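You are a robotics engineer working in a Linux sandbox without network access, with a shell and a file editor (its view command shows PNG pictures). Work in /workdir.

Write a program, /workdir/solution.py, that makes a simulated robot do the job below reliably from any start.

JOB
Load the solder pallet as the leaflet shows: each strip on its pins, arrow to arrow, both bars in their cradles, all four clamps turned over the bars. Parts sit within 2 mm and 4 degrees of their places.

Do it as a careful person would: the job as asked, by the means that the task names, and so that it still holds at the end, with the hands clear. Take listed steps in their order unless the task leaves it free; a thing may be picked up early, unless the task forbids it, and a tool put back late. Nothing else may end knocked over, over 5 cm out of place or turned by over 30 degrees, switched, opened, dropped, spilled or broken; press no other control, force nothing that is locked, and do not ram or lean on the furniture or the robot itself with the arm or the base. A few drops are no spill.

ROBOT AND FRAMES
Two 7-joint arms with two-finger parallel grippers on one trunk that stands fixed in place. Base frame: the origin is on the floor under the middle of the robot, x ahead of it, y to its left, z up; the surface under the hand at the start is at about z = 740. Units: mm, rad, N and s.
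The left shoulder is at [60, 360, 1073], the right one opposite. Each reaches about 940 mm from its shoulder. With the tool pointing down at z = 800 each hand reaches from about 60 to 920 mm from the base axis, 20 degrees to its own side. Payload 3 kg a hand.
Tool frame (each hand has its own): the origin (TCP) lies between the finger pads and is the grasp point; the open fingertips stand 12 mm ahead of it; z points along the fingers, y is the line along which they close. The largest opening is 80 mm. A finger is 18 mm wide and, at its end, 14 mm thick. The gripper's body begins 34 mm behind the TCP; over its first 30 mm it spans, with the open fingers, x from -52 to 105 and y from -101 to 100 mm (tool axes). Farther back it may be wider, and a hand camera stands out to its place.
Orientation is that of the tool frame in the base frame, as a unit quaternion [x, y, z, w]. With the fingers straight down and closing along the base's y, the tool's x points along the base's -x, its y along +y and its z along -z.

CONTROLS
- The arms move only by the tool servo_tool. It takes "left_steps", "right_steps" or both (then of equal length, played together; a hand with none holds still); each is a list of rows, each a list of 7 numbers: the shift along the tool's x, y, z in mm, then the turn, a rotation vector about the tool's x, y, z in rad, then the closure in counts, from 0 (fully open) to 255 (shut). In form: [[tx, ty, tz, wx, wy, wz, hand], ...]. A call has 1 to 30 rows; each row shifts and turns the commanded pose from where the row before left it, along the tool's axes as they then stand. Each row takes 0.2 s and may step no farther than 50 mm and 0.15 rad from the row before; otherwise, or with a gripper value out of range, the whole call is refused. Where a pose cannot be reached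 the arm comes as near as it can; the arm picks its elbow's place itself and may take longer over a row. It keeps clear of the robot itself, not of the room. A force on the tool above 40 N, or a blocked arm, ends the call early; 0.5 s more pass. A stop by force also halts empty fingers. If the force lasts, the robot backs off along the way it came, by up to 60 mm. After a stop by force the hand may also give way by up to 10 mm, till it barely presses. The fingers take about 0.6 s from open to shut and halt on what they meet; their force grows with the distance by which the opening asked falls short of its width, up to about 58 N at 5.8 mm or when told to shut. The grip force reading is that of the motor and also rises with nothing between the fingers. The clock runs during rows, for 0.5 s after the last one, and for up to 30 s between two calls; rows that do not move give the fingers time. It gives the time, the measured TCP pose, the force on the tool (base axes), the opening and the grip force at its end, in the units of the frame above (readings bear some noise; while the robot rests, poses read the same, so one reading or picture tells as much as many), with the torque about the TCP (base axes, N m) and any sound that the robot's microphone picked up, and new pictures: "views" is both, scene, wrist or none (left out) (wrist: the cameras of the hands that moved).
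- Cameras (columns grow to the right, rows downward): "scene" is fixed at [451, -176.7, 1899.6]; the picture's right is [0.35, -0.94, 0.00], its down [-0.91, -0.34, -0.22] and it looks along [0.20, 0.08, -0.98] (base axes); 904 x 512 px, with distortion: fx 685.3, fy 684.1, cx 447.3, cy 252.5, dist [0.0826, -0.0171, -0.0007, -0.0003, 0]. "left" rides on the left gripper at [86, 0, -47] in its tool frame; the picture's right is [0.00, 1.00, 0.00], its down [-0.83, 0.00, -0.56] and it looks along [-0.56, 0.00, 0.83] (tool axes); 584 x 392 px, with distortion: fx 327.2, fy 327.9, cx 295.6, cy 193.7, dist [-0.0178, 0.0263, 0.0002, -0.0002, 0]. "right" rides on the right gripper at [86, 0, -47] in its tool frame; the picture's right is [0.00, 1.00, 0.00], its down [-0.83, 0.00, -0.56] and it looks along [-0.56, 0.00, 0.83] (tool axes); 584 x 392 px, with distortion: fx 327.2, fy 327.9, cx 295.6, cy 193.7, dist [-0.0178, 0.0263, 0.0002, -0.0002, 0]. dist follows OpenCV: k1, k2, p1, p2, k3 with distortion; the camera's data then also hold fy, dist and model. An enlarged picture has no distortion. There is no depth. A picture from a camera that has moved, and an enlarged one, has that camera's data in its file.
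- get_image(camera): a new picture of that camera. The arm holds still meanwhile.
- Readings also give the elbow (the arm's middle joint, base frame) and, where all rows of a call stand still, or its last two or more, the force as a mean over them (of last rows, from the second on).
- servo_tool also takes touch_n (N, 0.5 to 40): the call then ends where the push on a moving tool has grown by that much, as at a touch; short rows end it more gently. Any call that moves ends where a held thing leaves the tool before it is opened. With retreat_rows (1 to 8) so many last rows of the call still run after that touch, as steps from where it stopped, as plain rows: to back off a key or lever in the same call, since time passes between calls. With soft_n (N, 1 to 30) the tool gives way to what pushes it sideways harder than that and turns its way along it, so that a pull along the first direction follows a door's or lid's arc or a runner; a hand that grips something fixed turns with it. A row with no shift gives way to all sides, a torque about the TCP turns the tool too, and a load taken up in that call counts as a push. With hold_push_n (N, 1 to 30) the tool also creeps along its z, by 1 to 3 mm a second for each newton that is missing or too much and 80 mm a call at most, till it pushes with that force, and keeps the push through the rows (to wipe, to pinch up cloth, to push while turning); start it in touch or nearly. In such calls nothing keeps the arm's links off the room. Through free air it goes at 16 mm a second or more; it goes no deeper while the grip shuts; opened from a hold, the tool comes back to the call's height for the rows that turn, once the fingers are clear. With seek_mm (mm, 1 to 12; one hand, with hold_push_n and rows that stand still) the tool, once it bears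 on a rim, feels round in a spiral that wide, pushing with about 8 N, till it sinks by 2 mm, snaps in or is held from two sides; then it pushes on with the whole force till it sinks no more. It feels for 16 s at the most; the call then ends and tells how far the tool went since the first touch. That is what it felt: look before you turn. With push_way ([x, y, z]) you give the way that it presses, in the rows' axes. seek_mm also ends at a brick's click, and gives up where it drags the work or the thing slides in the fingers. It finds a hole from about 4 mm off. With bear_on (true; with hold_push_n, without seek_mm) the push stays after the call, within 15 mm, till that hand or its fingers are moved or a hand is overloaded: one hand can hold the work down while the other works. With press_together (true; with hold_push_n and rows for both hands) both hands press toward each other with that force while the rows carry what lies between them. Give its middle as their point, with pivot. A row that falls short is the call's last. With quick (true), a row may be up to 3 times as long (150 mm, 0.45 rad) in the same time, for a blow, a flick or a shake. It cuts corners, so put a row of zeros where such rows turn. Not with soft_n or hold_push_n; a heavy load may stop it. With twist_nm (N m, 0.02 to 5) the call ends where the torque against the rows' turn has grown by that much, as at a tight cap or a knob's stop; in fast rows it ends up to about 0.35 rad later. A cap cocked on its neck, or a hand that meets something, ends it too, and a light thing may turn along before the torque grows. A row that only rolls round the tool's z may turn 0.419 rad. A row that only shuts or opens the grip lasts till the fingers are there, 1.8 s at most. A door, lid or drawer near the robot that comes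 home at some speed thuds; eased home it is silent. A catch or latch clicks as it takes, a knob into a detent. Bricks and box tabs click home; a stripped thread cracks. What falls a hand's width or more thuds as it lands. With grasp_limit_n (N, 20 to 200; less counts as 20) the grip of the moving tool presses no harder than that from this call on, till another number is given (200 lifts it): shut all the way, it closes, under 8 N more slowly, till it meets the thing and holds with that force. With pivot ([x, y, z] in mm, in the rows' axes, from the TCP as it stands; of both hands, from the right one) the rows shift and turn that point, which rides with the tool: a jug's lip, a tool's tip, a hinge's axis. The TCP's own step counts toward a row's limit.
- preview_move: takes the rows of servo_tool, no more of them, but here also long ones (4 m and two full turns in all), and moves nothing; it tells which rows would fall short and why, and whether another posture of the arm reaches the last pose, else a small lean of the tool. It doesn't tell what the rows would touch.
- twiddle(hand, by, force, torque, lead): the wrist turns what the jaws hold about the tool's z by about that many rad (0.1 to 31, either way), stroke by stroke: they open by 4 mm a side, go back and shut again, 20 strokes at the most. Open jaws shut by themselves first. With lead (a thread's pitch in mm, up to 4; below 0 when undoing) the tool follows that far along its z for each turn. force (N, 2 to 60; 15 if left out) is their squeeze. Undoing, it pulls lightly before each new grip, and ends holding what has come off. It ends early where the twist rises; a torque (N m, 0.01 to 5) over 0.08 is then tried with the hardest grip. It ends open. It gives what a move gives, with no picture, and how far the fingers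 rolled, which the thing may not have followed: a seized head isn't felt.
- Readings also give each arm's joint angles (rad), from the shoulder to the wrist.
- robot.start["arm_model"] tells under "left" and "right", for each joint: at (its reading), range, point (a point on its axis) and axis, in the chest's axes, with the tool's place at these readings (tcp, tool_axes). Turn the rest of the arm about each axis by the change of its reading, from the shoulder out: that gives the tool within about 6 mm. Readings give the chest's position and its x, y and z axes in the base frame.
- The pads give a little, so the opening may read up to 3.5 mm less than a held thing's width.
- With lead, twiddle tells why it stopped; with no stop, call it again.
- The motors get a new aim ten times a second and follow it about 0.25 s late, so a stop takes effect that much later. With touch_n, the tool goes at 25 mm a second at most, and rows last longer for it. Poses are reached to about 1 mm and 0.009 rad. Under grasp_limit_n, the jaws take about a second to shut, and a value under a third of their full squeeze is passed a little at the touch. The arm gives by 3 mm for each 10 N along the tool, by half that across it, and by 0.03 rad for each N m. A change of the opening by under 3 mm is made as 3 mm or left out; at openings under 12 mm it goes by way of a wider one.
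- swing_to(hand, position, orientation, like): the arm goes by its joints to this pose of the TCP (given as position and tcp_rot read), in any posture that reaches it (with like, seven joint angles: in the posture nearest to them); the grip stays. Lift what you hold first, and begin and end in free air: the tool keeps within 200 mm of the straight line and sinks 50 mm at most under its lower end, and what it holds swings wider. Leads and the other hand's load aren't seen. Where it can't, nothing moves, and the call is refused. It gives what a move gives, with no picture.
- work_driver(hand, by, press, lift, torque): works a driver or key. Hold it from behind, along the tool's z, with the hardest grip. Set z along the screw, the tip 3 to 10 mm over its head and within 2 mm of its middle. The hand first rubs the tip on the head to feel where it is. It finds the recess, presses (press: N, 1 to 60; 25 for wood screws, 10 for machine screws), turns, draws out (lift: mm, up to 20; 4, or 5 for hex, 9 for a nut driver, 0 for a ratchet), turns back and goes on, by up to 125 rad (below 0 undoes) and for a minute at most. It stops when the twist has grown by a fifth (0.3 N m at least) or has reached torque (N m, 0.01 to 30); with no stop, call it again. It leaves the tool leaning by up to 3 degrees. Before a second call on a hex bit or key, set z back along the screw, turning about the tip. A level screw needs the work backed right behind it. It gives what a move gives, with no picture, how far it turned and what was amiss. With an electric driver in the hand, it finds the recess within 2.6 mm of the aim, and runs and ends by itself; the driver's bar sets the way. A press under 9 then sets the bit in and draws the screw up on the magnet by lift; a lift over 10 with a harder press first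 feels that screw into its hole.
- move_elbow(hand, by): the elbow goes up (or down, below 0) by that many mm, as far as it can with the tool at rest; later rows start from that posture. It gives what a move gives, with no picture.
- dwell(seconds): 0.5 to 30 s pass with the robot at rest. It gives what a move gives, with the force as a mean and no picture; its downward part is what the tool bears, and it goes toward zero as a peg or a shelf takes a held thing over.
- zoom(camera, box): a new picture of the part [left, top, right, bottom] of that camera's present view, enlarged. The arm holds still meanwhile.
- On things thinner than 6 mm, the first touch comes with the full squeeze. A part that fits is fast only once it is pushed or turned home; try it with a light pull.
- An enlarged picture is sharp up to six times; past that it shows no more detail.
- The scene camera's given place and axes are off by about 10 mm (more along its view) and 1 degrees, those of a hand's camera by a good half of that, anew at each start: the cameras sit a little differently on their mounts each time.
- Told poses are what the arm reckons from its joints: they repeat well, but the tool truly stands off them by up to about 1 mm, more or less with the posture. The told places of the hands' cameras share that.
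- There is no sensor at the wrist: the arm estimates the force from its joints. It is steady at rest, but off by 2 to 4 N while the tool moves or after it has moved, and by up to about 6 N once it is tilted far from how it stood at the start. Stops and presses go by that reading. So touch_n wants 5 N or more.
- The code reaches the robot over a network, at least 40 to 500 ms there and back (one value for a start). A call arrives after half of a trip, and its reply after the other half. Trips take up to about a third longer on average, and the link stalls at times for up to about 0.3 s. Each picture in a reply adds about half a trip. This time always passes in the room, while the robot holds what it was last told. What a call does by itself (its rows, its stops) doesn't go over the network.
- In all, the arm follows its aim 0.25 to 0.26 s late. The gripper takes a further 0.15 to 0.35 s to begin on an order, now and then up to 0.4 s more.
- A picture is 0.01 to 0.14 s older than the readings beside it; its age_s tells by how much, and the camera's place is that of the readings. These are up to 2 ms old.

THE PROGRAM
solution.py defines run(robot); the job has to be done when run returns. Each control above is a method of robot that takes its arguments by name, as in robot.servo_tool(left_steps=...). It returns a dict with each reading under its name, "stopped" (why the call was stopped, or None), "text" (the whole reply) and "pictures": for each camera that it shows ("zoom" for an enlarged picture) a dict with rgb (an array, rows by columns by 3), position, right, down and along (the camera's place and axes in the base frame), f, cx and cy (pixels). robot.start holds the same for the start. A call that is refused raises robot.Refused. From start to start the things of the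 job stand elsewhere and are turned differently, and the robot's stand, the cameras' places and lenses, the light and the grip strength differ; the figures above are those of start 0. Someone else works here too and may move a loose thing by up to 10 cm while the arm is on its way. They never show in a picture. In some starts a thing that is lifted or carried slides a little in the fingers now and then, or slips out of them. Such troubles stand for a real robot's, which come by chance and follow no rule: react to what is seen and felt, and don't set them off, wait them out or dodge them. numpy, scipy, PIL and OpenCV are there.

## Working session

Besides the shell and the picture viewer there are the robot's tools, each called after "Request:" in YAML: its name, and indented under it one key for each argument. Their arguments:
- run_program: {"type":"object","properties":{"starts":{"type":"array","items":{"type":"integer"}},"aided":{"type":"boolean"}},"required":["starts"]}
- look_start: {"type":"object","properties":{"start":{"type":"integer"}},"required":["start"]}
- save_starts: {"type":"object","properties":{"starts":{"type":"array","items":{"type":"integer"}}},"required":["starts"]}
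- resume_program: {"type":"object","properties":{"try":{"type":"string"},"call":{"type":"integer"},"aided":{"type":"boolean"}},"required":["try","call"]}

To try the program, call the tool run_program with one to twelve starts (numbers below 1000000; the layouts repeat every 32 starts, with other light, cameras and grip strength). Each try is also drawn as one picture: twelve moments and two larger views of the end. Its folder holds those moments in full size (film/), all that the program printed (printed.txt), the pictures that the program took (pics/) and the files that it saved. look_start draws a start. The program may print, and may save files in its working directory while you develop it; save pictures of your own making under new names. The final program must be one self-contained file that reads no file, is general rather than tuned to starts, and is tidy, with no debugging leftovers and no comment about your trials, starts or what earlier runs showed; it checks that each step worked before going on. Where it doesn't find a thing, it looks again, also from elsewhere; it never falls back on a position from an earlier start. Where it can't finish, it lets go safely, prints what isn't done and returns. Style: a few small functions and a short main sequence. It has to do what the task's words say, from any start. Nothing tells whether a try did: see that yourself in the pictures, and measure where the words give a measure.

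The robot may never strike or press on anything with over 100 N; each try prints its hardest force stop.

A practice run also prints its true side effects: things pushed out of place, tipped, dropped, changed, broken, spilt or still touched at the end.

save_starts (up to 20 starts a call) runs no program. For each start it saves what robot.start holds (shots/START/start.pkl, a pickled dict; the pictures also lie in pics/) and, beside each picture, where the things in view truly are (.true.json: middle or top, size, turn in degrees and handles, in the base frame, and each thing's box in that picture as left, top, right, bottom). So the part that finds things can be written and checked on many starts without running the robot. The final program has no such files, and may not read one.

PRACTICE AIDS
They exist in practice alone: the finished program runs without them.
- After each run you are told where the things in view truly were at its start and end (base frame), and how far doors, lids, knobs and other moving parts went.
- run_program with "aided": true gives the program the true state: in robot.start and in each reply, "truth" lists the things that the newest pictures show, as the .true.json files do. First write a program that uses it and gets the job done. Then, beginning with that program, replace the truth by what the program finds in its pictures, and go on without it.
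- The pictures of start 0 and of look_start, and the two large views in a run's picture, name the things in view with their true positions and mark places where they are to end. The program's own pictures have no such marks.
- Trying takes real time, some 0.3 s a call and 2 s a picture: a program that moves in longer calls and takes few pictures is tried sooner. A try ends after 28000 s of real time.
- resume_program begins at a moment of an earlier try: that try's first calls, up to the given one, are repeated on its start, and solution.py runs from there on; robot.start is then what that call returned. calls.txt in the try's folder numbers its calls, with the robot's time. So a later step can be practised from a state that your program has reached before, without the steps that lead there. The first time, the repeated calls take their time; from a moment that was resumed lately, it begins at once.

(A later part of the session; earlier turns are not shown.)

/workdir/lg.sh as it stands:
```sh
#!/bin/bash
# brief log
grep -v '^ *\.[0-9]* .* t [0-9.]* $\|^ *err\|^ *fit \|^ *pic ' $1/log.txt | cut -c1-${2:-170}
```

Request:
run_program:
  starts: [102,99,100,113,123,107]

```text
start 102: the program ran to its end; ended at 661 s after 326 calls; force stops 0; side effects: none; picture: runs/016_start102/film.png
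truly, at the start (base frame, mm): green socket strip middle [792.0, 70.0, 748.0], turned -61.0 degrees; green socket strip middle [742.0, -392.0, 748.0], turned 67.0 degrees; green socket strip middle [904.0, 105.0, 748.0], turned 7.0 degrees; blue socket strip middle [761.0, -589.0, 748.0], turned -21.0 degrees; blue socket strip middle [828.0, 223.0, 748.0], turned -111.0 degrees; blue socket strip middle [608.0, -391.0, 748.0], turned -34.0 degrees; hold-down bar middle [646.0, 195.0, 749.0], turned 35.0 degrees; hold-down bar middle [818.0, -483.0, 749.0], turned 174.0 degrees; front right turn clamp middle [708.0, -289.0, 774.0], turned to 0.0 degrees (shut 0.0, open 90.0); front left turn clamp middle [708.0, -51.0, 774.0], turned to 0.0 degrees (shut 0.0, open 90.0); black solder pallet middle [765.0, -170.0, 752.0], turned -90.0 degrees; back right turn clamp middle [828.0, -289.0, 774.0], turned to 0.0 degrees (shut 0.0, open 90.0); back left turn clamp middle [828.0, -51.0, 774.0], turned to 0.0 degrees (shut 0.0, open 90.0)
truly, at the end (base frame, mm): green socket strip middle [706.0, -170.0, 751.0], turned -90.0 degrees; green socket strip middle [706.0, -112.0, 751.0], turned -91.0 degrees; green socket strip middle [705.0, -228.0, 751.0], turned -90.0 degrees; blue socket strip middle [826.0, -170.0, 751.0], turned -90.0 degrees; blue socket strip middle [825.0, -228.0, 751.0], turned -90.0 degrees; blue socket strip middle [826.0, -112.0, 751.0], turned -90.0 degrees; hold-down bar middle [706.0, -170.0, 769.0], turned 90.0 degrees; hold-down bar middle [826.0, -170.0, 769.0], turned -90.0 degrees
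truly, parts that move: front right turn clamp turns from 0 (shut) to 90 (open) degrees: 0 at the start, 0 to 90 on the way, 90 at the end; front left turn clamp turns from 0 (shut) to 90 (open) degrees: 0 at the start, 0 to 90 on the way, 90 at the end; back right turn clamp turns from 0 (shut) to 90 (open) degrees: 0 at the start, 0 to 90 on the way, 90 at the end; back left turn clamp turns from 0 (shut) to 90 (open) degrees: 0 at the start, 0 to 90 on the way, 90 at the end
The pallet is loaded and clamped.

start 99: the program ran to its end; ended at 2174 s after 894 calls; force stops 0; side effects: none; picture: runs/016_start99/film.png
truly, at the start (base frame, mm): green socket strip middle [679.0, 164.0, 748.0], turned -136.0 degrees; green socket strip middle [782.0, -275.0, 748.0], turned 149.0 degrees; green socket strip middle [677.0, 342.0, 748.0], turned 119.0 degrees; blue socket strip middle [638.0, -297.0, 748.0], turned 95.0 degrees; blue socket strip middle [810.0, 169.0, 748.0], turned -65.0 degrees; blue socket strip middle [754.0, -395.0, 748.0], turned 83.0 degrees; hold-down bar middle [805.0, 367.0, 749.0], turned -99.0 degrees; hold-down bar middle [870.0, -491.0, 749.0], turned 115.0 degrees; front right turn clamp middle [708.0, -189.0, 774.0], turned to 0.0 degrees (shut 0.0, open 90.0); front left turn clamp middle [708.0, 49.0, 774.0], turned to 0.0 degrees (shut 0.0, open 90.0); black solder pallet middle [765.0, -70.0, 752.0], turned -90.0 degrees; back right turn clamp middle [828.0, -189.0, 774.0], turned to 0.0 degrees (shut 0.0, open 90.0); back left turn clamp middle [828.0, 49.0, 774.0], turned to 0.0 degrees (shut 0.0, open 90.0)
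truly, at the end (base frame, mm): green socket strip middle [703.0, -12.0, 751.0], turned -91.0 degrees; green socket strip middle [703.0, -69.0, 751.0], turned -91.0 degrees; green socket strip middle [703.0, -128.0, 751.0], turned -91.0 degrees; blue socket strip middle [824.0, -12.0, 751.0], turned -91.0 degrees; blue socket strip middle [822.0, -128.0, 751.0], turned -91.0 degrees; blue socket strip middle [823.0, -71.0, 751.0], turned -91.0 degrees; hold-down bar middle [805.0, 367.0, 749.0], turned -99.0 degrees; hold-down bar middle [823.0, -71.0, 769.0], turned -91.0 degrees
truly, parts that move: front right turn clamp turns from 0 (shut) to 90 (open) degrees: 0 at the start, 0 to 0 on the way, 0 at the end; front left turn clamp turns from 0 (shut) to 90 (open) degrees: 0 at the start, 0 to 0 on the way, 0 at the end; back right turn clamp turns from 0 (shut) to 90 (open) degrees: 0 at the start, 0 to 0 on the way, 0 at the end; back left turn clamp turns from 0 (shut) to 90 (open) degrees: 0 at the start, 0 to 0 on the way, 0 at the end
Stopped: a bar could not be put in its place
Not done: a bar is not in its place; a clamp is not turned over its bar; a clamp is not turned over its bar; a clamp is not turned over its bar; a clamp is not turned over its bar

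start 100: the program ran to its end; ended at 663 s after 314 calls; force stops 0; side effects: none; picture: runs/016_start100/film.png
truly, at the start (base frame, mm): green socket strip middle [585.0, 43.0, 748.0], turned 163.0 degrees; green socket strip middle [837.0, -444.0, 748.0], turned 115.0 degrees; green socket strip middle [634.0, 163.0, 748.0], turned -94.0 degrees; blue socket strip middle [597.0, -428.0, 748.0], turned 130.0 degrees; blue socket strip middle [875.0, 70.0, 748.0], turned 74.0 degrees; blue socket strip middle [590.0, -313.0, 748.0], turned -169.0 degrees; hold-down bar middle [683.0, 330.0, 749.0], turned -112.0 degrees; hold-down bar middle [708.0, -432.0, 749.0], turned 69.0 degrees; front left turn clamp middle [708.0, -1.0, 774.0], turned to 0.0 degrees (shut 0.0, open 90.0); front right turn clamp middle [708.0, -239.0, 774.0], turned to 0.0 degrees (shut 0.0, open 90.0); black solder pallet middle [765.0, -120.0, 752.0], turned -90.0 degrees; back left turn clamp middle [828.0, -1.0, 774.0], turned to 0.0 degrees (shut 0.0, open 90.0); back right turn clamp middle [828.0, -239.0, 774.0], turned to 0.0 degrees (shut 0.0, open 90.0)
truly, at the end (base frame, mm): green socket strip middle [706.0, -60.0, 751.0], turned -90.0 degrees; green socket strip middle [705.0, -176.0, 751.0], turned -90.0 degrees; green socket strip middle [706.0, -118.0, 751.0], turned -90.0 degrees; blue socket strip middle [825.0, -118.0, 751.0], turned -90.0 degrees; blue socket strip middle [825.0, -177.0, 751.0], turned -90.0 degrees; blue socket strip middle [826.0, -61.0, 751.0], turned -90.0 degrees; hold-down bar middle [705.0, -118.0, 769.0], turned -90.0 degrees; hold-down bar middle [825.0, -118.0, 769.0], turned 90.0 degrees
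truly, parts that move: front left turn clamp turns from 0 (shut) to 90 (open) degrees: 0 at the start, 0 to 90 on the way, 90 at the end; front right turn clamp turns from 0 (shut) to 90 (open) degrees: 0 at the start, 0 to 90 on the way, 90 at the end; back left turn clamp turns from 0 (shut) to 90 (open) degrees: 0 at the start, 0 to 90 on the way, 90 at the end; back right turn clamp turns from 0 (shut) to 90 (open) degrees: 0 at the start, 0 to 90 on the way, 90 at the end
The pallet is loaded and clamped.

start 113: the program ran to its end; ended at 659 s after 302 calls; force stops 0; side effects: none; picture: runs/016_start113/film.png
truly, at the start (base frame, mm): green socket strip middle [556.0, 65.0, 748.0], turned 40.0 degrees; green socket strip middle [749.0, -500.0, 748.0], turned 112.0 degrees; green socket strip middle [806.0, 29.0, 748.0], turned 64.0 degrees; blue socket strip middle [928.0, -506.0, 748.0], turned -35.0 degrees; blue socket strip middle [704.0, 216.0, 748.0], turned -33.0 degrees; blue socket strip middle [736.0, -390.0, 748.0], turned -59.0 degrees; hold-down bar middle [875.0, 144.0, 749.0], turned 164.0 degrees; hold-down bar middle [668.0, -611.0, 749.0], turned -12.0 degrees; front right turn clamp middle [658.0, -289.0, 774.0], turned to 0.0 degrees (shut 0.0, open 90.0); back right turn clamp middle [778.0, -289.0, 774.0], turned to 0.0 degrees (shut 0.0, open 90.0); black solder pallet middle [715.0, -170.0, 752.0], turned -90.0 degrees; front left turn clamp middle [658.0, -51.0, 774.0], turned to 0.0 degrees (shut 0.0, open 90.0); back left turn clamp middle [778.0, -51.0, 774.0], turned to 0.0 degrees (shut 0.0, open 90.0); leaflet middle [1003.0, -137.0, 873.0], turned -101.0 degrees
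truly, at the end (base frame, mm): green socket strip middle [654.0, -113.0, 751.0], turned -90.0 degrees; green socket strip middle [655.0, -171.0, 751.0], turned -90.0 degrees; green socket strip middle [655.0, -229.0, 751.0], turned -90.0 degrees; blue socket strip middle [775.0, -228.0, 751.0], turned -90.0 degrees; blue socket strip middle [775.0, -170.0, 751.0], turned -90.0 degrees; blue socket strip middle [774.0, -112.0, 751.0], turned -89.0 degrees; hold-down bar middle [655.0, -171.0, 769.0], turned 90.0 degrees; hold-down bar middle [775.0, -170.0, 769.0], turned -90.0 degrees; front right turn clamp middle [655.0, -287.0, 774.0], turned to 90.0 degrees (shut 0.0, open 90.0)
truly, parts that move: front right turn clamp turns from 0 (shut) to 90 (open) degrees: 0 at the start, 0 to 90 on the way, 90 at the end; back right turn clamp turns from 0 (shut) to 90 (open) degrees: 0 at the start, 0 to 90 on the way, 90 at the end; front left turn clamp turns from 0 (shut) to 90 (open) degrees: 0 at the start, 0 to 90 on the way, 90 at the end; back left turn clamp turns from 0 (shut) to 90 (open) degrees: 0 at the start, 0 to 90 on the way, 90 at the end
The pallet is loaded and clamped.

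start 123: the program ran to its end; ended at 606 s after 310 calls; force stops 0; side effects: none; picture: runs/016_start123/film.png
truly, at the start (base frame, mm): green socket strip middle [595.0, 25.0, 748.0], turned 118.0 degrees; green socket strip middle [910.0, -373.0, 748.0], turned -1.0 degrees; green socket strip middle [795.0, 132.0, 748.0], turned 172.0 degrees; blue socket strip middle [629.0, -382.0, 748.0], turned -170.0 degrees; blue socket strip middle [839.0, 7.0, 748.0], turned 95.0 degrees; blue socket strip middle [539.0, -245.0, 748.0], turned 14.0 degrees; hold-down bar middle [702.0, 302.0, 749.0], turned 63.0 degrees; hold-down bar middle [800.0, -556.0, 749.0], turned 92.0 degrees; front right turn clamp middle [658.0, -289.0, 774.0], turned to 0.0 degrees (shut 0.0, open 90.0); back right turn clamp middle [778.0, -289.0, 774.0], turned to 0.0 degrees (shut 0.0, open 90.0); black solder pallet middle [715.0, -170.0, 752.0], turned -90.0 degrees; front left turn clamp middle [658.0, -51.0, 774.0], turned to 0.0 degrees (shut 0.0, open 90.0); back left turn clamp middle [778.0, -51.0, 774.0], turned to 0.0 degrees (shut 0.0, open 90.0)
truly, at the end (base frame, mm): green socket strip middle [655.0, -112.0, 751.0], turned -90.0 degrees; green socket strip middle [655.0, -228.0, 751.0], turned -90.0 degrees; green socket strip middle [655.0, -170.0, 751.0], turned -90.0 degrees; blue socket strip middle [775.0, -170.0, 751.0], turned -90.0 degrees; blue socket strip middle [776.0, -228.0, 751.0], turned -90.0 degrees; blue socket strip middle [775.0, -112.0, 751.0], turned -90.0 degrees; hold-down bar middle [655.0, -170.0, 769.0], turned 90.0 degrees; hold-down bar middle [775.0, -170.0, 769.0], turned 90.0 degrees; front right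 turn clamp middle [656.0, -287.0, 774.0], turned to 90.0 degrees (shut 0.0, open 90.0)
truly, parts that move: front right turn clamp turns from 0 (shut) to 90 (open) degrees: 0 at the start, 0 to 90 on the way, 90 at the end; back right turn clamp turns from 0 (shut) to 90 (open) degrees: 0 at the start, 0 to 90 on the way, 90 at the end; front left turn clamp turns from 0 (shut) to 90 (open) degrees: 0 at the start, 0 to 0 on the way, 0 at the end; back left turn clamp turns from 0 (shut) to 90 (open) degrees: 0 at the start, 0 to 0 on the way, 0 at the end
Stopped: a clamp could not be turned over its bar
Not done: a clamp is not turned over its bar; a clamp is not turned over its bar

start 107: the program ran to its end; ended at 508 s after 269 calls; force stops 0; side effects: none; picture: runs/016_start107/film.png
truly, at the start (base frame, mm): green socket strip middle [806.0, 105.0, 748.0], turned -83.0 degrees; green socket strip middle [859.0, -398.0, 748.0], turned -176.0 degrees; green socket strip middle [650.0, 98.0, 748.0], turned -106.0 degrees; blue socket strip middle [728.0, -350.0, 748.0], turned -133.0 degrees; blue socket strip middle [602.0, 184.0, 748.0], turned 110.0 degrees; blue socket strip middle [844.0, -523.0, 748.0], turned -35.0 degrees; hold-down bar middle [705.0, 300.0, 749.0], turned -156.0 degrees; hold-down bar middle [682.0, -452.0, 749.0], turned -4.0 degrees; front left turn clamp middle [658.0, -1.0, 774.0], turned to 0.0 degrees (shut 0.0, open 90.0); front right turn clamp middle [658.0, -239.0, 774.0], turned to 0.0 degrees (shut 0.0, open 90.0); black solder pallet middle [715.0, -120.0, 752.0], turned -90.0 degrees; back left turn clamp middle [778.0, -1.0, 774.0], turned to 0.0 degrees (shut 0.0, open 90.0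); back right turn clamp middle [778.0, -239.0, 774.0], turned to 0.0 degrees (shut 0.0, open 90.0); leaflet middle [1014.0, -130.0, 873.0], turned -86.0 degrees
truly, at the end (base frame, mm): green socket strip middle [653.0, -119.0, 751.0], turned -91.0 degrees; green socket strip middle [652.0, -177.0, 751.0], turned -91.0 degrees; green socket strip middle [653.0, -61.0, 751.0], turned -91.0 degrees; blue socket strip middle [773.0, -62.0, 751.0], turned -91.0 degrees; blue socket strip middle [773.0, -120.0, 751.0], turned -91.0 degrees; blue socket strip middle [772.0, -178.0, 751.0], turned -91.0 degrees; hold-down bar middle [653.0, -118.0, 769.0], turned -91.0 degrees; hold-down bar middle [773.0, -120.0, 769.0], turned -91.0 degrees; front right turn clamp middle [651.0, -235.0, 774.0], turned to 90.0 degrees (shut 0.0, open 90.0)
truly, parts that move: front left turn clamp turns from 0 (shut) to 90 (open) degrees: 0 at the start, 0 to 90 on the way, 90 at the end; front right turn clamp turns from 0 (shut) to 90 (open) degrees: 0 at the start, 0 to 90 on the way, 90 at the end; back left turn clamp turns from 0 (shut) to 90 (open) degrees: 0 at the start, 0 to 90 on the way, 90 at the end; back right turn clamp turns from 0 (shut) to 90 (open) degrees: 0 at the start, 0 to 90 on the way, 90 at the end
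The pallet is loaded and clamped.
```

```bash
cd /workdir && cat > lg2.sh <<'EOF'
#!/bin/bash
./lg.sh $1 ${2:-150} | grep -v "is_seated True\|search_pallet\|find_held\|check_seats\|<survey\|>load\|<load\|>pick\|<pick True\|spot_again True\|>seat_part\|set_aside\|<close_clamp"
EOF
chmod +x lg2.sh; ./lg2.sh runs/016_start99 | grep -v track_pallet | sed -n '/plan Carry([a-z]* bar/,$p' | head -60; echo; ./lg2.sh runs/016_start123 | sed -n '/close_clamp/,$p' | head -40
```

```text
  <plan Carry(right bar[868.4 -493.6 740.1 h114.3 t0.0] [-56.0 0.0 18.7 h0.0 t5.0] c3.7 None) 0.0s
    .202 r [846.2 -439.9 784.2 h-66.0 t5.0] w 0.00 F [-1.3, 0.2, 0.3] j [-2.8, -1.5, 2.1, 0.9, 1.1, 1.2, 0.8] t 480.20 STOP stopped in row 4 (right ha
    >survey 
        <is_seated False 0.1s
        <is_seated False 0.1s
  <pick False 6.4s
  <plan Carry(right bar[866.7 -492.6 740.1 h113.3 t0.0] [-56.0 0.0 18.7 h0.0 t5.0] c3.7 None) 0.0s
    slide bar [-0.57, 0.15, 0.05, 0.02, -0.0, 0.27]
    slide bar [0.38, -0.21, -0.03, 0.01, -0.0, 0.13]
    slide bar [0.05, -0.01, -0.0, 0.02, -0.0, 0.21]
    slide bar [-0.6, -0.2, 0.05, -0.01, 0.0, -0.12]
    slide bar [-0.11, 0.05, 0.01, 0.01, -0.0, 0.13]
    slide bar [17.43, 0.14, -1.55, -0.02, 0.0, -0.17]
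  <seat_part False 1.7s
    >put_down  right [810.0 -270.0 740.1 h0.0 t0.0]
      slide bar [-16.04, -0.03, 1.43, 0.01, -0.0, 0.11]
    <put_down True 0.2s
  >survey 
      <is_seated False 0.0s
      <is_seated False 0.0s
  <plan Carry(right bar[810.7 -271.3 740.1 h-0.2 t0.0] [-56.0 0.0 18.7 h0.0 t5.0] c3.7 None) 0.0s
    slide bar [-1.36, -0.2, 0.13, -0.02, -0.0, -0.2]
    slide bar [17.96, 0.06, -1.66, 0.0, -0.0, 0.0]
    slide bar [-16.58, 0.19, 1.53, 0.02, -0.0, 0.23]
    slide bar [-0.27, -0.03, 0.02, 0.01, -0.0, 0.06]
    slide bar [16.59, 0.39, -1.53, 0.03, -0.0, 0.29]
    slide bar [-13.42, 0.17, 1.24, 0.01, 0.0, 0.13]
    slide bar [-2.84, 0.1, 0.26, -0.0, -0.0, -0.01]
  <seat_part False 1.8s
    >put_down  right [810.0 -330.0 740.1 h0.0 t0.0]
      slide bar [0.47, 0.27, -0.04, 0.01, -0.0, 0.06]
    <put_down True 0.2s
  >survey 
      <is_seated False 0.1s
      <is_seated False 0.0s
  <plan Carry(right bar[810.8 -331.9 740.1 h-0.0 t0.0] [-56.0 0.0 18.7 h0.0 t5.0] c3.7 None) 0.0s
    slide bar [-0.65, 0.14, 0.06, 0.04, 0.0, 0.4]
    slide bar [0.51, 0.02, -0.05, 0.02, 0.0, 0.2]
    slide bar [-0.12, 0.01, 0.01, 0.0, 0.0, 0.05]
    .364 r [823.3 -126.5 779.0 h89.7 t5.8] w 13.40 F [-1.2, -1.2, 1.3] j [-2.6, -1.4, 2.4, 0.7, 0.9, 1.2, -1.5] t 834.10 STOP stopped in row 11 (right
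    slide bar [-0.05, -0.1, 0.0, 0.01, 0.0, 0.08]
    slide bar [-1.3, 0.01, 0.12, -0.0, -0.0, -0.02]
  <seat_part False 1.9s
    >put_down  right [810.0 -270.0 740.1 h0.0 t0.0]
      slide bar [2.16, 0.16, -0.2, 0.0, -0.0, 0.01]
    <put_down True 0.2s
  >survey 
      <is_seated False 0.1s
      <is_seated False 0.1s
  <plan Carry(right bar[810.1 -270.8 740.1 h-0.1 t0.0] [-46.0 0.0 18.7 h0.0 t5.0] c2.8 None) 0.0s
    <spot_again False 0.3s
    >survey 
        <is_seated False 0.0s
        <is_seated False 0.0s
  <pick False 6.3s
  <plan Carry(right bar[809.9 -270.7 740.1 h-0.1 t0.0] [-46.0 0.0 18.7 h0.0 t5.0] c2.8 None) 0.0s
    <spot_again False 0.3s
    >survey 
        <is_seated False 0.1s
        <is_seated False 0.1s

>close_clamp  (60 -1)
  <plan_turn (right 0.00 0 [0.0, 0.16, 0.33, 0.49, 0.65, 0.82, 0.98, 1.14, 1.31, 1.47, 1.63, 1.8]) 0.0s
    <track_pallet [714.1 -170.9 739.9 h0.6 t0.0] 0.1s
  <clamp_angle 0.00 0.1s
    <track_pallet [714.8 -170.7 740.4 h0.6 t0.0] 0.1s
  <clamp_angle 1.59 0.1s
>close_clamp  (-60 -1)
  <plan_turn (right 0.00 0 [0.0, 0.16, 0.33, 0.49, 0.65, 0.82, 0.98, 1.14, 1.31, 1.47, 1.63, 1.8]) 0.0s
    <track_pallet [714.6 -169.6 739.9 h0.4 t0.0] 0.1s
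  <clamp_angle 0.00 0.1s
    <track_pallet [714.7 -169.6 740.9 h0.7 t0.0] 0.1s
  <clamp_angle 1.59 0.2s
>close_clamp  (60 1)
  <plan_turn (right 0.00 3.14 [0.0, 0.16, 0.33, 0.49, 0.65, 0.82, 0.98, 1.14, 1.31, 1.47, 1.63, 1.8]) 0.0s
    <track_pallet [716.4 -170.4 740.2 h0.7 t0.0] 0.1s
  <clamp_angle 0.03 0.2s
    <track_pallet [716.8 -170.3 740.2 h0.7 t0.1] 0.1s
  <clamp_angle 0.00 0.2s
  <plan_turn (right 0.00 3.14 [0.0, 0.16, 0.33, 0.49, 0.65, 0.82, 0.98, 1.14, 1.31, 1.47, 1.63, 1.8]) 0.0s
    <track_pallet [716.6 -170.3 739.8 h0.7 t0.1] 0.1s
  <clamp_angle 0.00 0.2s
    <track_pallet [716.4 -170.1 740.1 h0.8 t0.0] 0.1s
  <clamp_angle -0.02 0.2s
  <plan_turn (right 0.00 3.14 [-0.02, 0.15, 0.31, 0.48, 0.64, 0.81, 0.97, 1.14, 1.3, 1.47, 1.63, 1.8]) 0.0s
    <track_pallet [716.4 -169.9 740.0 h0.8 t0.0] 0.1s
  <clamp_angle -0.02 0.1s
    <track_pallet [716.6 -170.0 740.0 h0.8 t0.0] 0.1s
  <clamp_angle 0.00 0.2s
  <plan_turn (right 0.00 3.14 [0.0, 0.16, 0.33, 0.49, 0.65, 0.82, 0.98, 1.14, 1.31, 1.47, 1.63, 1.8]) 0.0s
    <track_pallet [716.6 -169.8 739.9 h0.7 t0.0] 0.1s
  <clamp_angle 0.00 0.2s
    <track_pallet [716.5 -170.1 740.0 h0.8 t0.0] 0.2s
  <clamp_angle 0.00 0.2s
  <plan_turn (right 0.00 3.14 [0.0, 0.16, 0.33, 0.49, 0.65, 0.82, 0.98, 1.14, 1.31, 1.47, 1.63, 1.8]) 0.0s
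    <track_pallet [716.6 -170.0 739.8 h0.8 t0.0] 0.2s
  <clamp_angle -0.02 0.2s
    <track_pallet [716.8 -170.0 740.0 h0.8 t0.0] 0.1s
  <clamp_angle 0.00 0.2s
  <plan_turn (right 0.00 3.14 [0.0, 0.16, 0.33, 0.49, 0.65, 0.82, 0.98, 1.14, 1.31, 1.47, 1.63, 1.8]) 0.0s
    <track_pallet [716.6 -169.9 740.1 h0.8 t0.0] 0.2s
```

```bash
cd /workdir && sed -n '/close_clamp  (-60 -1)/,$p' runs/016_start123/log.txt | grep -v "fit \|track_p" | cut -c1-170 | sed -n 12,50p; grep -n "" runs/016_start99/log.txt | sed -n '/plan Carry(right bar/,$p' | grep -v "fit pallet\|fit .*strip\|is_seated" | cut -c1-190 | sed -n '1,14p;45,125p'
```

```text
  .265 r [654.8 -289.4 835.4 h93.8 t0.3] w 28.30 F [0.6, 1.6, -1.8] j [2.2, -1.1, -1.9, 1.9, -1.2, 1.1, -0.8] t 547.80 
  pic 81
  <clamp_angle 1.59 0.2s
<close_clamp None 0.4s
>close_clamp  (60 1)
  <plan_turn (right 0.00 3.14 [0.0, 0.16, 0.33, 0.49, 0.65, 0.82, 0.98, 1.14, 1.31, 1.47, 1.63, 1.8]) 0.0s
  .267 r [762.5 -74.1 834.6 h172.2 t0.5] w 28.30 F [-0.9, 2.1, 0.0] j [2.9, -1.6, -1.6, 1.1, -1.6, 1.5, -2.2] t 551.80 
  pic 82
  <clamp_angle 0.03 0.2s
  .269 r [762.9 -73.8 834.1 h172.1 t0.5] w 28.30 F [1.5, 0.1, 0.5] j [2.9, -1.6, -1.6, 1.1, -1.6, 1.5, -2.2] t 553.20 
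  err [-11.52, 23.44, -27.02, -0.34, 0.35, 6.62]
  .270 r [763.4 -73.8 833.8 h172.1 t0.5] w 28.30 F [0.5, 0.6, -1.0] j [2.9, -1.6, -1.6, 1.1, -1.6, 1.5, -2.2] t 554.20 
  .271 r [763.2 -73.9 883.9 h172.1 t0.5] w 28.30 F [0.2, -0.2, -2.0] j [2.9, -1.5, -1.6, 1.1, -1.5, 1.6, -2.2] t 556.10 
  pic 83
  <clamp_angle 0.00 0.2s
  <plan_turn (right 0.00 3.14 [0.0, 0.16, 0.33, 0.49, 0.65, 0.82, 0.98, 1.14, 1.31, 1.47, 1.63, 1.8]) 0.0s
  .273 r [764.4 -74.0 880.9 h172.5 t0.5] w 28.30 F [0.0, 2.3, 0.7] j [2.9, -1.5, -1.6, 1.1, -1.5, 1.6, -2.2] t 557.80 
  pic 84
  <clamp_angle 0.00 0.2s
  .275 r [763.9 -73.3 878.0 h173.0 t0.4] w 28.30 F [0.6, 0.2, -0.8] j [2.9, -1.6, -1.6, 1.1, -1.6, 1.6, -2.2] t 559.20 
  err [-11.48, 22.66, -70.92, 0.23, 0.35, 7.73]
  .276 r [765.0 -74.1 878.2 h173.0 t0.4] w 28.30 F [1.2, 1.6, 0.3] j [2.9, -1.6, -1.6, 1.1, -1.6, 1.6, -2.2] t 560.00 
  .277 r [765.1 -74.1 878.2 h173.0 t0.4] w 28.30 F [1.2, 1.6, 0.2] j [2.9, -1.6, -1.6, 1.1, -1.6, 1.6, -2.2] t 560.90 
  .278 r [765.2 -75.3 909.9 h173.0 t0.4] w 28.30 F [-0.9, 1.6, -1.2] j [2.9, -1.5, -1.6, 1.1, -1.5, 1.6, -2.2] t 562.40 
  pic 85
  <clamp_angle -0.02 0.2s
  <plan_turn (right 0.00 3.14 [-0.02, 0.15, 0.31, 0.48, 0.64, 0.81, 0.97, 1.14, 1.3, 1.47, 1.63, 1.8]) 0.0s
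  .280 r [765.2 -75.5 907.5 h173.0 t0.4] w 28.30 F [-1.0, 1.4, 0.1] j [2.9, -1.5, -1.6, 1.1, -1.5, 1.6, -2.2] t 564.10 
  pic 86
  <clamp_angle -0.02 0.1s
  .282 r [764.8 -74.8 904.0 h173.5 t0.5] w 28.30 F [-0.3, -0.2, 1.4] j [2.9, -1.5, -1.6, 1.1, -1.5, 1.6, -2.2] t 565.50 
  err [-10.83, 24.39, -96.92, 0.11, 0.46, 8.29]
  .283 r [765.8 -74.8 903.8 h173.5 t0.4] w 28.30 F [-0.5, 0.3, 0.9] j [2.9, -1.5, -1.6, 1.1, -1.5, 1.6, -2.2] t 566.30 
  .284 r [765.4 -75.2 879.7 h173.5 t0.4] w 28.30 F [0.3, 0.2, 1.6] j [2.9, -1.5, -1.6, 1.1, -1.5, 1.5, -2.2] t 568.40 
  .285 r [766.6 -76.2 920.0 h173.5 t0.4] w 28.30 F [0.3, 1.7, -1.1] j [2.9, -1.5, -1.6, 1.1, -1.5, 1.6, -2.2] t 570.10 
  pic 87
  <clamp_angle 0.00 0.2s
  <plan_turn (right 0.00 3.14 [0.0, 0.16, 0.33, 0.49, 0.65, 0.82, 0.98, 1.14, 1.31, 1.47, 1.63, 1.8]) 0.0s
  .287 r [766.5 -76.3 915.6 h173.5 t0.4] w 28.30 F [1.1, 0.8, 0.1] j [2.9, -1.5, -1.6, 1.1, -1.5, 1.6, -2.2] t 571.80 
490:  <plan Carry(right bar[868.4 -493.6 740.1 h114.3 t0.0] [-56.0 0.0 18.7 h0.0 t5.0] c3.7 None) 0.0s
491:  >pick  Carry(right bar[868.4 -493.6 740.1 h114.3 t0.0] [-56.0 0.0 18.7 h0.0 t5.0] c3.7 None)
492:    .197 r [846.3 -441.6 848.9 h-65.6 t5.0] w 22.40 F [-0.4, 0.4, 1.2] j [-2.7, -1.4, 2.0, 0.9, 1.1, 1.3, 0.7] t 470.50 
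493:      pic 59
494:    <spot_again True 0.4s
495:    .199 r [846.0 -440.1 781.0 h-65.6 t5.0] w 22.40 F [-0.9, -0.5, 1.3] j [-2.8, -1.5, 2.1, 0.9, 1.1, 1.2, 0.8] t 474.00 
496:    err [0.01, 0.03, -0.12, 0.06, 0.04, -0.2]
497:    .200 r [846.2 -440.9 759.3 h-65.6 t5.0] w 22.40 F [-1.6, 0.1, 0.9] j [-2.8, -1.5, 2.1, 0.8, 1.1, 1.2, 0.8] t 477.00 
498:    .201 r [846.4 -440.6 758.8 h-66.0 t5.0] w 13.40 F [-2.4, 0.2, 0.3] j [-2.8, -1.5, 2.1, 0.8, 1.1, 1.2, 0.8] t 478.50 
499:    .202 r [846.2 -439.9 784.2 h-66.0 t5.0] w 0.00 F [-1.3, 0.2, 0.3] j [-2.8, -1.5, 2.1, 0.9, 1.1, 1.2, 0.8] t 480.20 STOP stopped in row 4 (right hand): the held thing left the tool; t
500:    >survey 
501:      >check_seats 
502:        >search_pallet 
503:          .203 r [678.0 -106.4 1059.4 h22.3 t9.9] w 80.10 F [-1.4, 0.4, 0.9] j [-2.0, -0.9, 2.0, 1.3, 0.7, 1.6, -0.4] t 484.80 
552:    .222 r [845.2 -438.7 759.1 h-66.8 t5.1] w 21.80 F [-1.0, 0.4, 1.9] j [-2.8, -1.5, 2.1, 0.9, 1.0, 1.2, 0.8] t 535.00 
553:    .223 r [845.3 -438.7 759.2 h-66.7 t5.1] w 13.40 F [-1.0, 0.5, 1.9] j [-2.8, -1.5, 2.1, 0.9, 1.0, 1.2, 0.8] t 536.60 
554:    .224 r [845.1 -438.6 783.3 h-66.8 t5.2] w 13.40 F [-0.8, 1.8, 0.4] j [-2.8, -1.4, 2.1, 0.9, 1.0, 1.2, 0.8] t 538.40 
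555:  <pick True 0.4s
556:  >seat_part  right bar[60.0 0.0 19.0 h90.0 t0.0]
557:    .225 r [825.1 -127.6 817.3 h89.3 t5.0] w 13.40 F [-0.1, 0.7, 0.3] j [-2.6, -1.3, 2.4, 0.8, 0.8, 1.2, -1.5] t 545.20 
558:    pic 68
559:      fit bar [825.3 -71.1 798.2 h88.9 t0.1] 0.69 0.80 32 2285
560:    <find_held [825.3 -71.1 798.2 h88.9 t0.1] 0.1s
561:    slide bar [-0.57, 0.15, 0.05, 0.02, -0.0, 0.27]
564:    <track_pallet [764.8 -69.6 739.4 h-0.7 t0.0] 0.2s
565:    .227 r [825.0 -127.0 795.4 h89.7 t4.9] w 13.40 F [-0.7, 0.7, 0.0] j [-2.6, -1.4, 2.4, 0.7, 0.8, 1.2, -1.5] t 547.90 
566:    err [0.16, -0.0, -0.0, 0.03, 0.25, -0.16]
567:    .228 r [824.8 -126.5 790.3 h89.7 t5.4] w 13.40 F [-0.2, 0.6, 0.2] j [-2.6, -1.4, 2.4, 0.7, 0.8, 1.2, -1.5] t 549.30 
568:    err [-0.33, 0.2, 0.14, 0.03, -0.24, -0.16]
569:    .229 r [825.3 -127.2 785.5 h89.3 t4.9] w 13.40 F [0.1, 1.1, -0.6] j [-2.6, -1.4, 2.4, 0.7, 0.8, 1.2, -1.5] t 550.60 
570:    err [0.39, -0.31, 0.38, -0.03, 0.17, 0.33]
571:    .230 r [825.4 -126.7 779.5 h89.9 t5.9] w 13.40 F [-2.9, -2.0, 5.0] j [-2.6, -1.4, 2.4, 0.7, 0.9, 1.2, -1.5] t 553.60 
572:    .231 r [824.6 -126.3 791.5 h89.8 t5.2] w 13.40 F [0.0, 0.7, -1.8] j [-2.6, -1.4, 2.4, 0.7, 0.8, 1.2, -1.5] t 555.20 
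573:    .232 r [824.8 -126.2 819.5 h89.8 t5.2] w 13.40 F [-1.5, -0.7, 0.3] j [-2.5, -1.4, 2.3, 0.8, 0.9, 1.3, -1.5] t 557.40 
574:    pic 69
575:      fit bar [824.6 -70.1 800.5 h89.4 t0.1] 0.69 0.62 25 2013
576:    <find_held [824.6 -70.1 800.5 h89.4 t0.1] 0.1s
577:    slide bar [0.38, -0.21, -0.03, 0.01, -0.0, 0.13]
580:    <track_pallet [764.7 -69.5 739.7 h-0.7 t0.1] 0.1s
581:    .234 r [824.6 -126.9 795.4 h89.8 t5.2] w 13.40 F [-0.6, -2.0, -0.7] j [-2.6, -1.4, 2.3, 0.7, 1.0, 1.2, -1.5] t 560.00 
582:    err [0.53, 0.21, 0.22, 0.06, -0.07, -0.1]
583:    .235 r [824.7 -125.9 790.2 h89.8 t5.2] w 13.40 F [-0.9, -2.0, -0.3] j [-2.6, -1.4, 2.3, 0.7, 1.0, 1.2, -1.5] t 561.40 
584:    err [-0.45, 0.11, 0.5, 0.06, -0.07, -0.1]
585:    .236 r [825.2 -127.0 786.5 h89.3 t5.0] w 13.40 F [0.4, -1.7, 0.2] j [-2.6, -1.4, 2.3, 0.7, 1.0, 1.2, -1.5] t 562.70 
586:    err [0.57, -0.39, -0.39, 0.08, 0.09, 0.47]
587:    .237 r [824.9 -126.5 779.4 h89.9 t5.8] w 13.40 F [0.1, -2.3, 5.1] j [-2.6, -1.4, 2.3, 0.7, 1.0, 1.2, -1.5] t 566.00 
588:    .238 r [824.9 -126.4 790.8 h89.7 t4.9] w 13.40 F [0.1, -0.1, 0.5] j [-2.6, -1.4, 2.3, 0.7, 1.0, 1.2, -1.5] t 567.60 
589:    .239 r [825.0 -126.0 818.3 h89.7 t5.0] w 13.40 F [0.1, -0.7, 0.3] j [-2.5, -1.4, 2.3, 0.7, 0.9, 1.3, -1.5] t 569.80 
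590:    pic 70
591:      fit bar [824.8 -70.0 799.2 h89.1 t0.3] 0.77 0.59 24 2303
592:    <find_held [824.8 -70.0 799.2 h89.1 t0.3] 0.1s
593:    slide bar [0.05, -0.01, -0.0, 0.02, -0.0, 0.21]
596:    <track_pallet [764.7 -69.3 739.5 h-0.7 t0.0] 0.1s
597:    .241 r [824.9 -126.3 794.4 h89.9 t5.3] w 13.40 F [1.3, -2.3, 1.1] j [-2.5, -1.4, 2.3, 0.7, 1.0, 1.2, -1.5] t 572.60 
598:    err [0.21, 0.09, 1.09, 0.14, -0.16, 0.01]
599:    .242 r [824.5 -126.4 790.8 h90.4 t5.2] w 13.40 F [0.9, -1.6, 1.0] j [-2.6, -1.4, 2.3, 0.7, 1.0, 1.2, -1.6] t 573.90 
600:    err [0.19, 0.5, -0.31, 0.04, -0.08, -0.48]
601:    .243 r [825.0 -125.9 786.2 h89.9 t5.1] w 13.40 F [0.8, -0.7, 0.7] j [-2.6, -1.4, 2.3, 0.7, 1.0, 1.2, -1.5] t 575.30 
602:    err [-0.3, -0.0, -0.17, 0.14, 0.0, 0.01]
603:    .244 r [825.9 -126.6 779.2 h89.9 t5.5] w 13.40 F [-4.8, -2.3, 7.3] j [-2.6, -1.5, 2.3, 0.6, 1.0, 1.3, -1.5] t 578.40 
604:    .245 r [825.9 -126.1 791.4 h89.8 t5.1] w 13.40 F [1.4, 1.3, -3.6] j [-2.6, -1.4, 2.3, 0.7, 1.0, 1.3, -1.5] t 579.90 
605:    .246 r [825.2 -126.7 818.6 h89.8 t5.1] w 13.40 F [0.6, -0.7, -1.0] j [-2.5, -1.4, 2.3, 0.7, 1.0, 1.3, -1.5] t 582.10 
606:    pic 71
607:      fit bar [825.0 -70.1 799.5 h89.3 t0.5] 0.69 0.60 24 1921
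608:    <find_held [825.0 -70.1 799.5 h89.3 t0.5] 0.1s
609:    slide bar [-0.6, -0.2, 0.05, -0.01, 0.0, -0.12]
612:    <track_pallet [765.0 -69.3 739.4 h-0.7 t0.0] 0.1s
613:    .248 r [825.6 -126.3 795.0 h89.8 t4.8] w 13.40 F [0.0, -1.0, 1.6] j [-2.6, -1.4, 2.3, 0.7, 1.0, 1.3, -1.5] t 584.90 
614:    err [-0.38, -0.65, 0.46, 0.13, 0.32, 0.05]
615:    .249 r [825.5 -127.3 789.8 h89.8 t5.3] w 13.40 F [0.2, -1.9, 2.1] j [-2.6, -1.4, 2.3, 0.7, 1.0, 1.2, -1.5] t 586.40 
616:    err [0.63, -0.55, 0.57, 0.13, -0.16, 0.05]
617:    .250 r [824.0 -126.1 786.7 h89.9 t5.3] w 13.40 F [-0.3, 0.1, 1.2] j [-2.5, -1.4, 2.3, 0.7, 1.0, 1.2, -1.5] t 587.70 
618:    err [-0.68, 0.96, -0.72, 0.13, -0.16, -0.12]
619:    .251 r [825.3 -127.2 778.5 h89.7 t4.7] w 13.40 F [-1.0, 0.6, 5.3] j [-2.6, -1.5, 2.3, 0.6, 1.0, 1.3, -1.5] t 591.00 
620:    pic 72
621:    <find_held None 0.1s
622:    .253 r [825.0 -126.9 790.8 h89.7 t5.1] w 13.40 F [-0.4, 0.9, 0.2] j [-2.6, -1.4, 2.3, 0.7, 1.0, 1.3, -1.5] t 593.40 
623:    .254 r [825.3 -126.6 818.5 h89.7 t5.1] w 13.40 F [-0.9, 0.4, 0.9] j [-2.5, -1.4, 2.3, 0.7, 1.0, 1.3, -1.5] t 595.60 
624:    pic 73
625:      fit bar [825.2 -69.8 799.5 h89.1 t0.4] 0.73 0.63 26 2208
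626:    <find_held [825.2 -69.8 799.5 h89.1 t0.4] 0.1s
627:    slide bar [-0.11, 0.05, 0.01, 0.01, -0.0, 0.13]
630:    <track_pallet [764.8 -69.4 739.8 h-0.6 t0.1] 0.1s
631:    .256 r [825.5 -126.9 795.8 h89.8 t4.9] w 13.40 F [0.0, -0.8, 2.7] j [-2.5, -1.4, 2.3, 0.7, 1.0, 1.3, -1.5] t 598.50 
632:    err [0.08, -0.37, -0.03, 0.27, 0.26, 0.31]
633:    .257 r [825.4 -126.8 790.5 h90.4 t5.3] w 13.40 F [0.6, 0.0, 2.4] j [-2.5, -1.4, 2.3, 0.7, 1.0, 1.3, -1.6] t 599.90 
634:    err [0.01, -0.27, 0.28, 0.24, -0.23, -0.34]
635:    .258 r [825.2 -126.7 786.2 h89.9 t5.0] w 13.40 F [0.3, -1.0, 1.5] j [-2.6, -1.4, 2.3, 0.7, 1.0, 1.3, -1.5] t 601.30 
636:    err [-0.11, -0.07, 0.09, -0.31, 0.18, 0.17]
637:    .259 r [824.8 -127.1 778.8 h90.0 t5.3] w 13.40 F [-0.3, 0.6, 4.5] j [-2.6, -1.4, 2.3, 0.7, 1.0, 1.2, -1.5] t 604.30 
638:    pic 74
639:    <find_held [824.5 -87.8 759.9 h89.5 t0.2] 0.2s
640:    slide bar [17.43, 0.14, -1.55, -0.02, 0.0, -0.17]
641:    .261 r [824.2 -127.4 792.1 h90.0 t5.4] w 13.40 F [-0.6, 0.0, -0.8] j [-2.5, -1.4, 2.3, 0.7, 1.0, 1.3, -1.6] t 606.80 
642:  <seat_part False 1.7s
```

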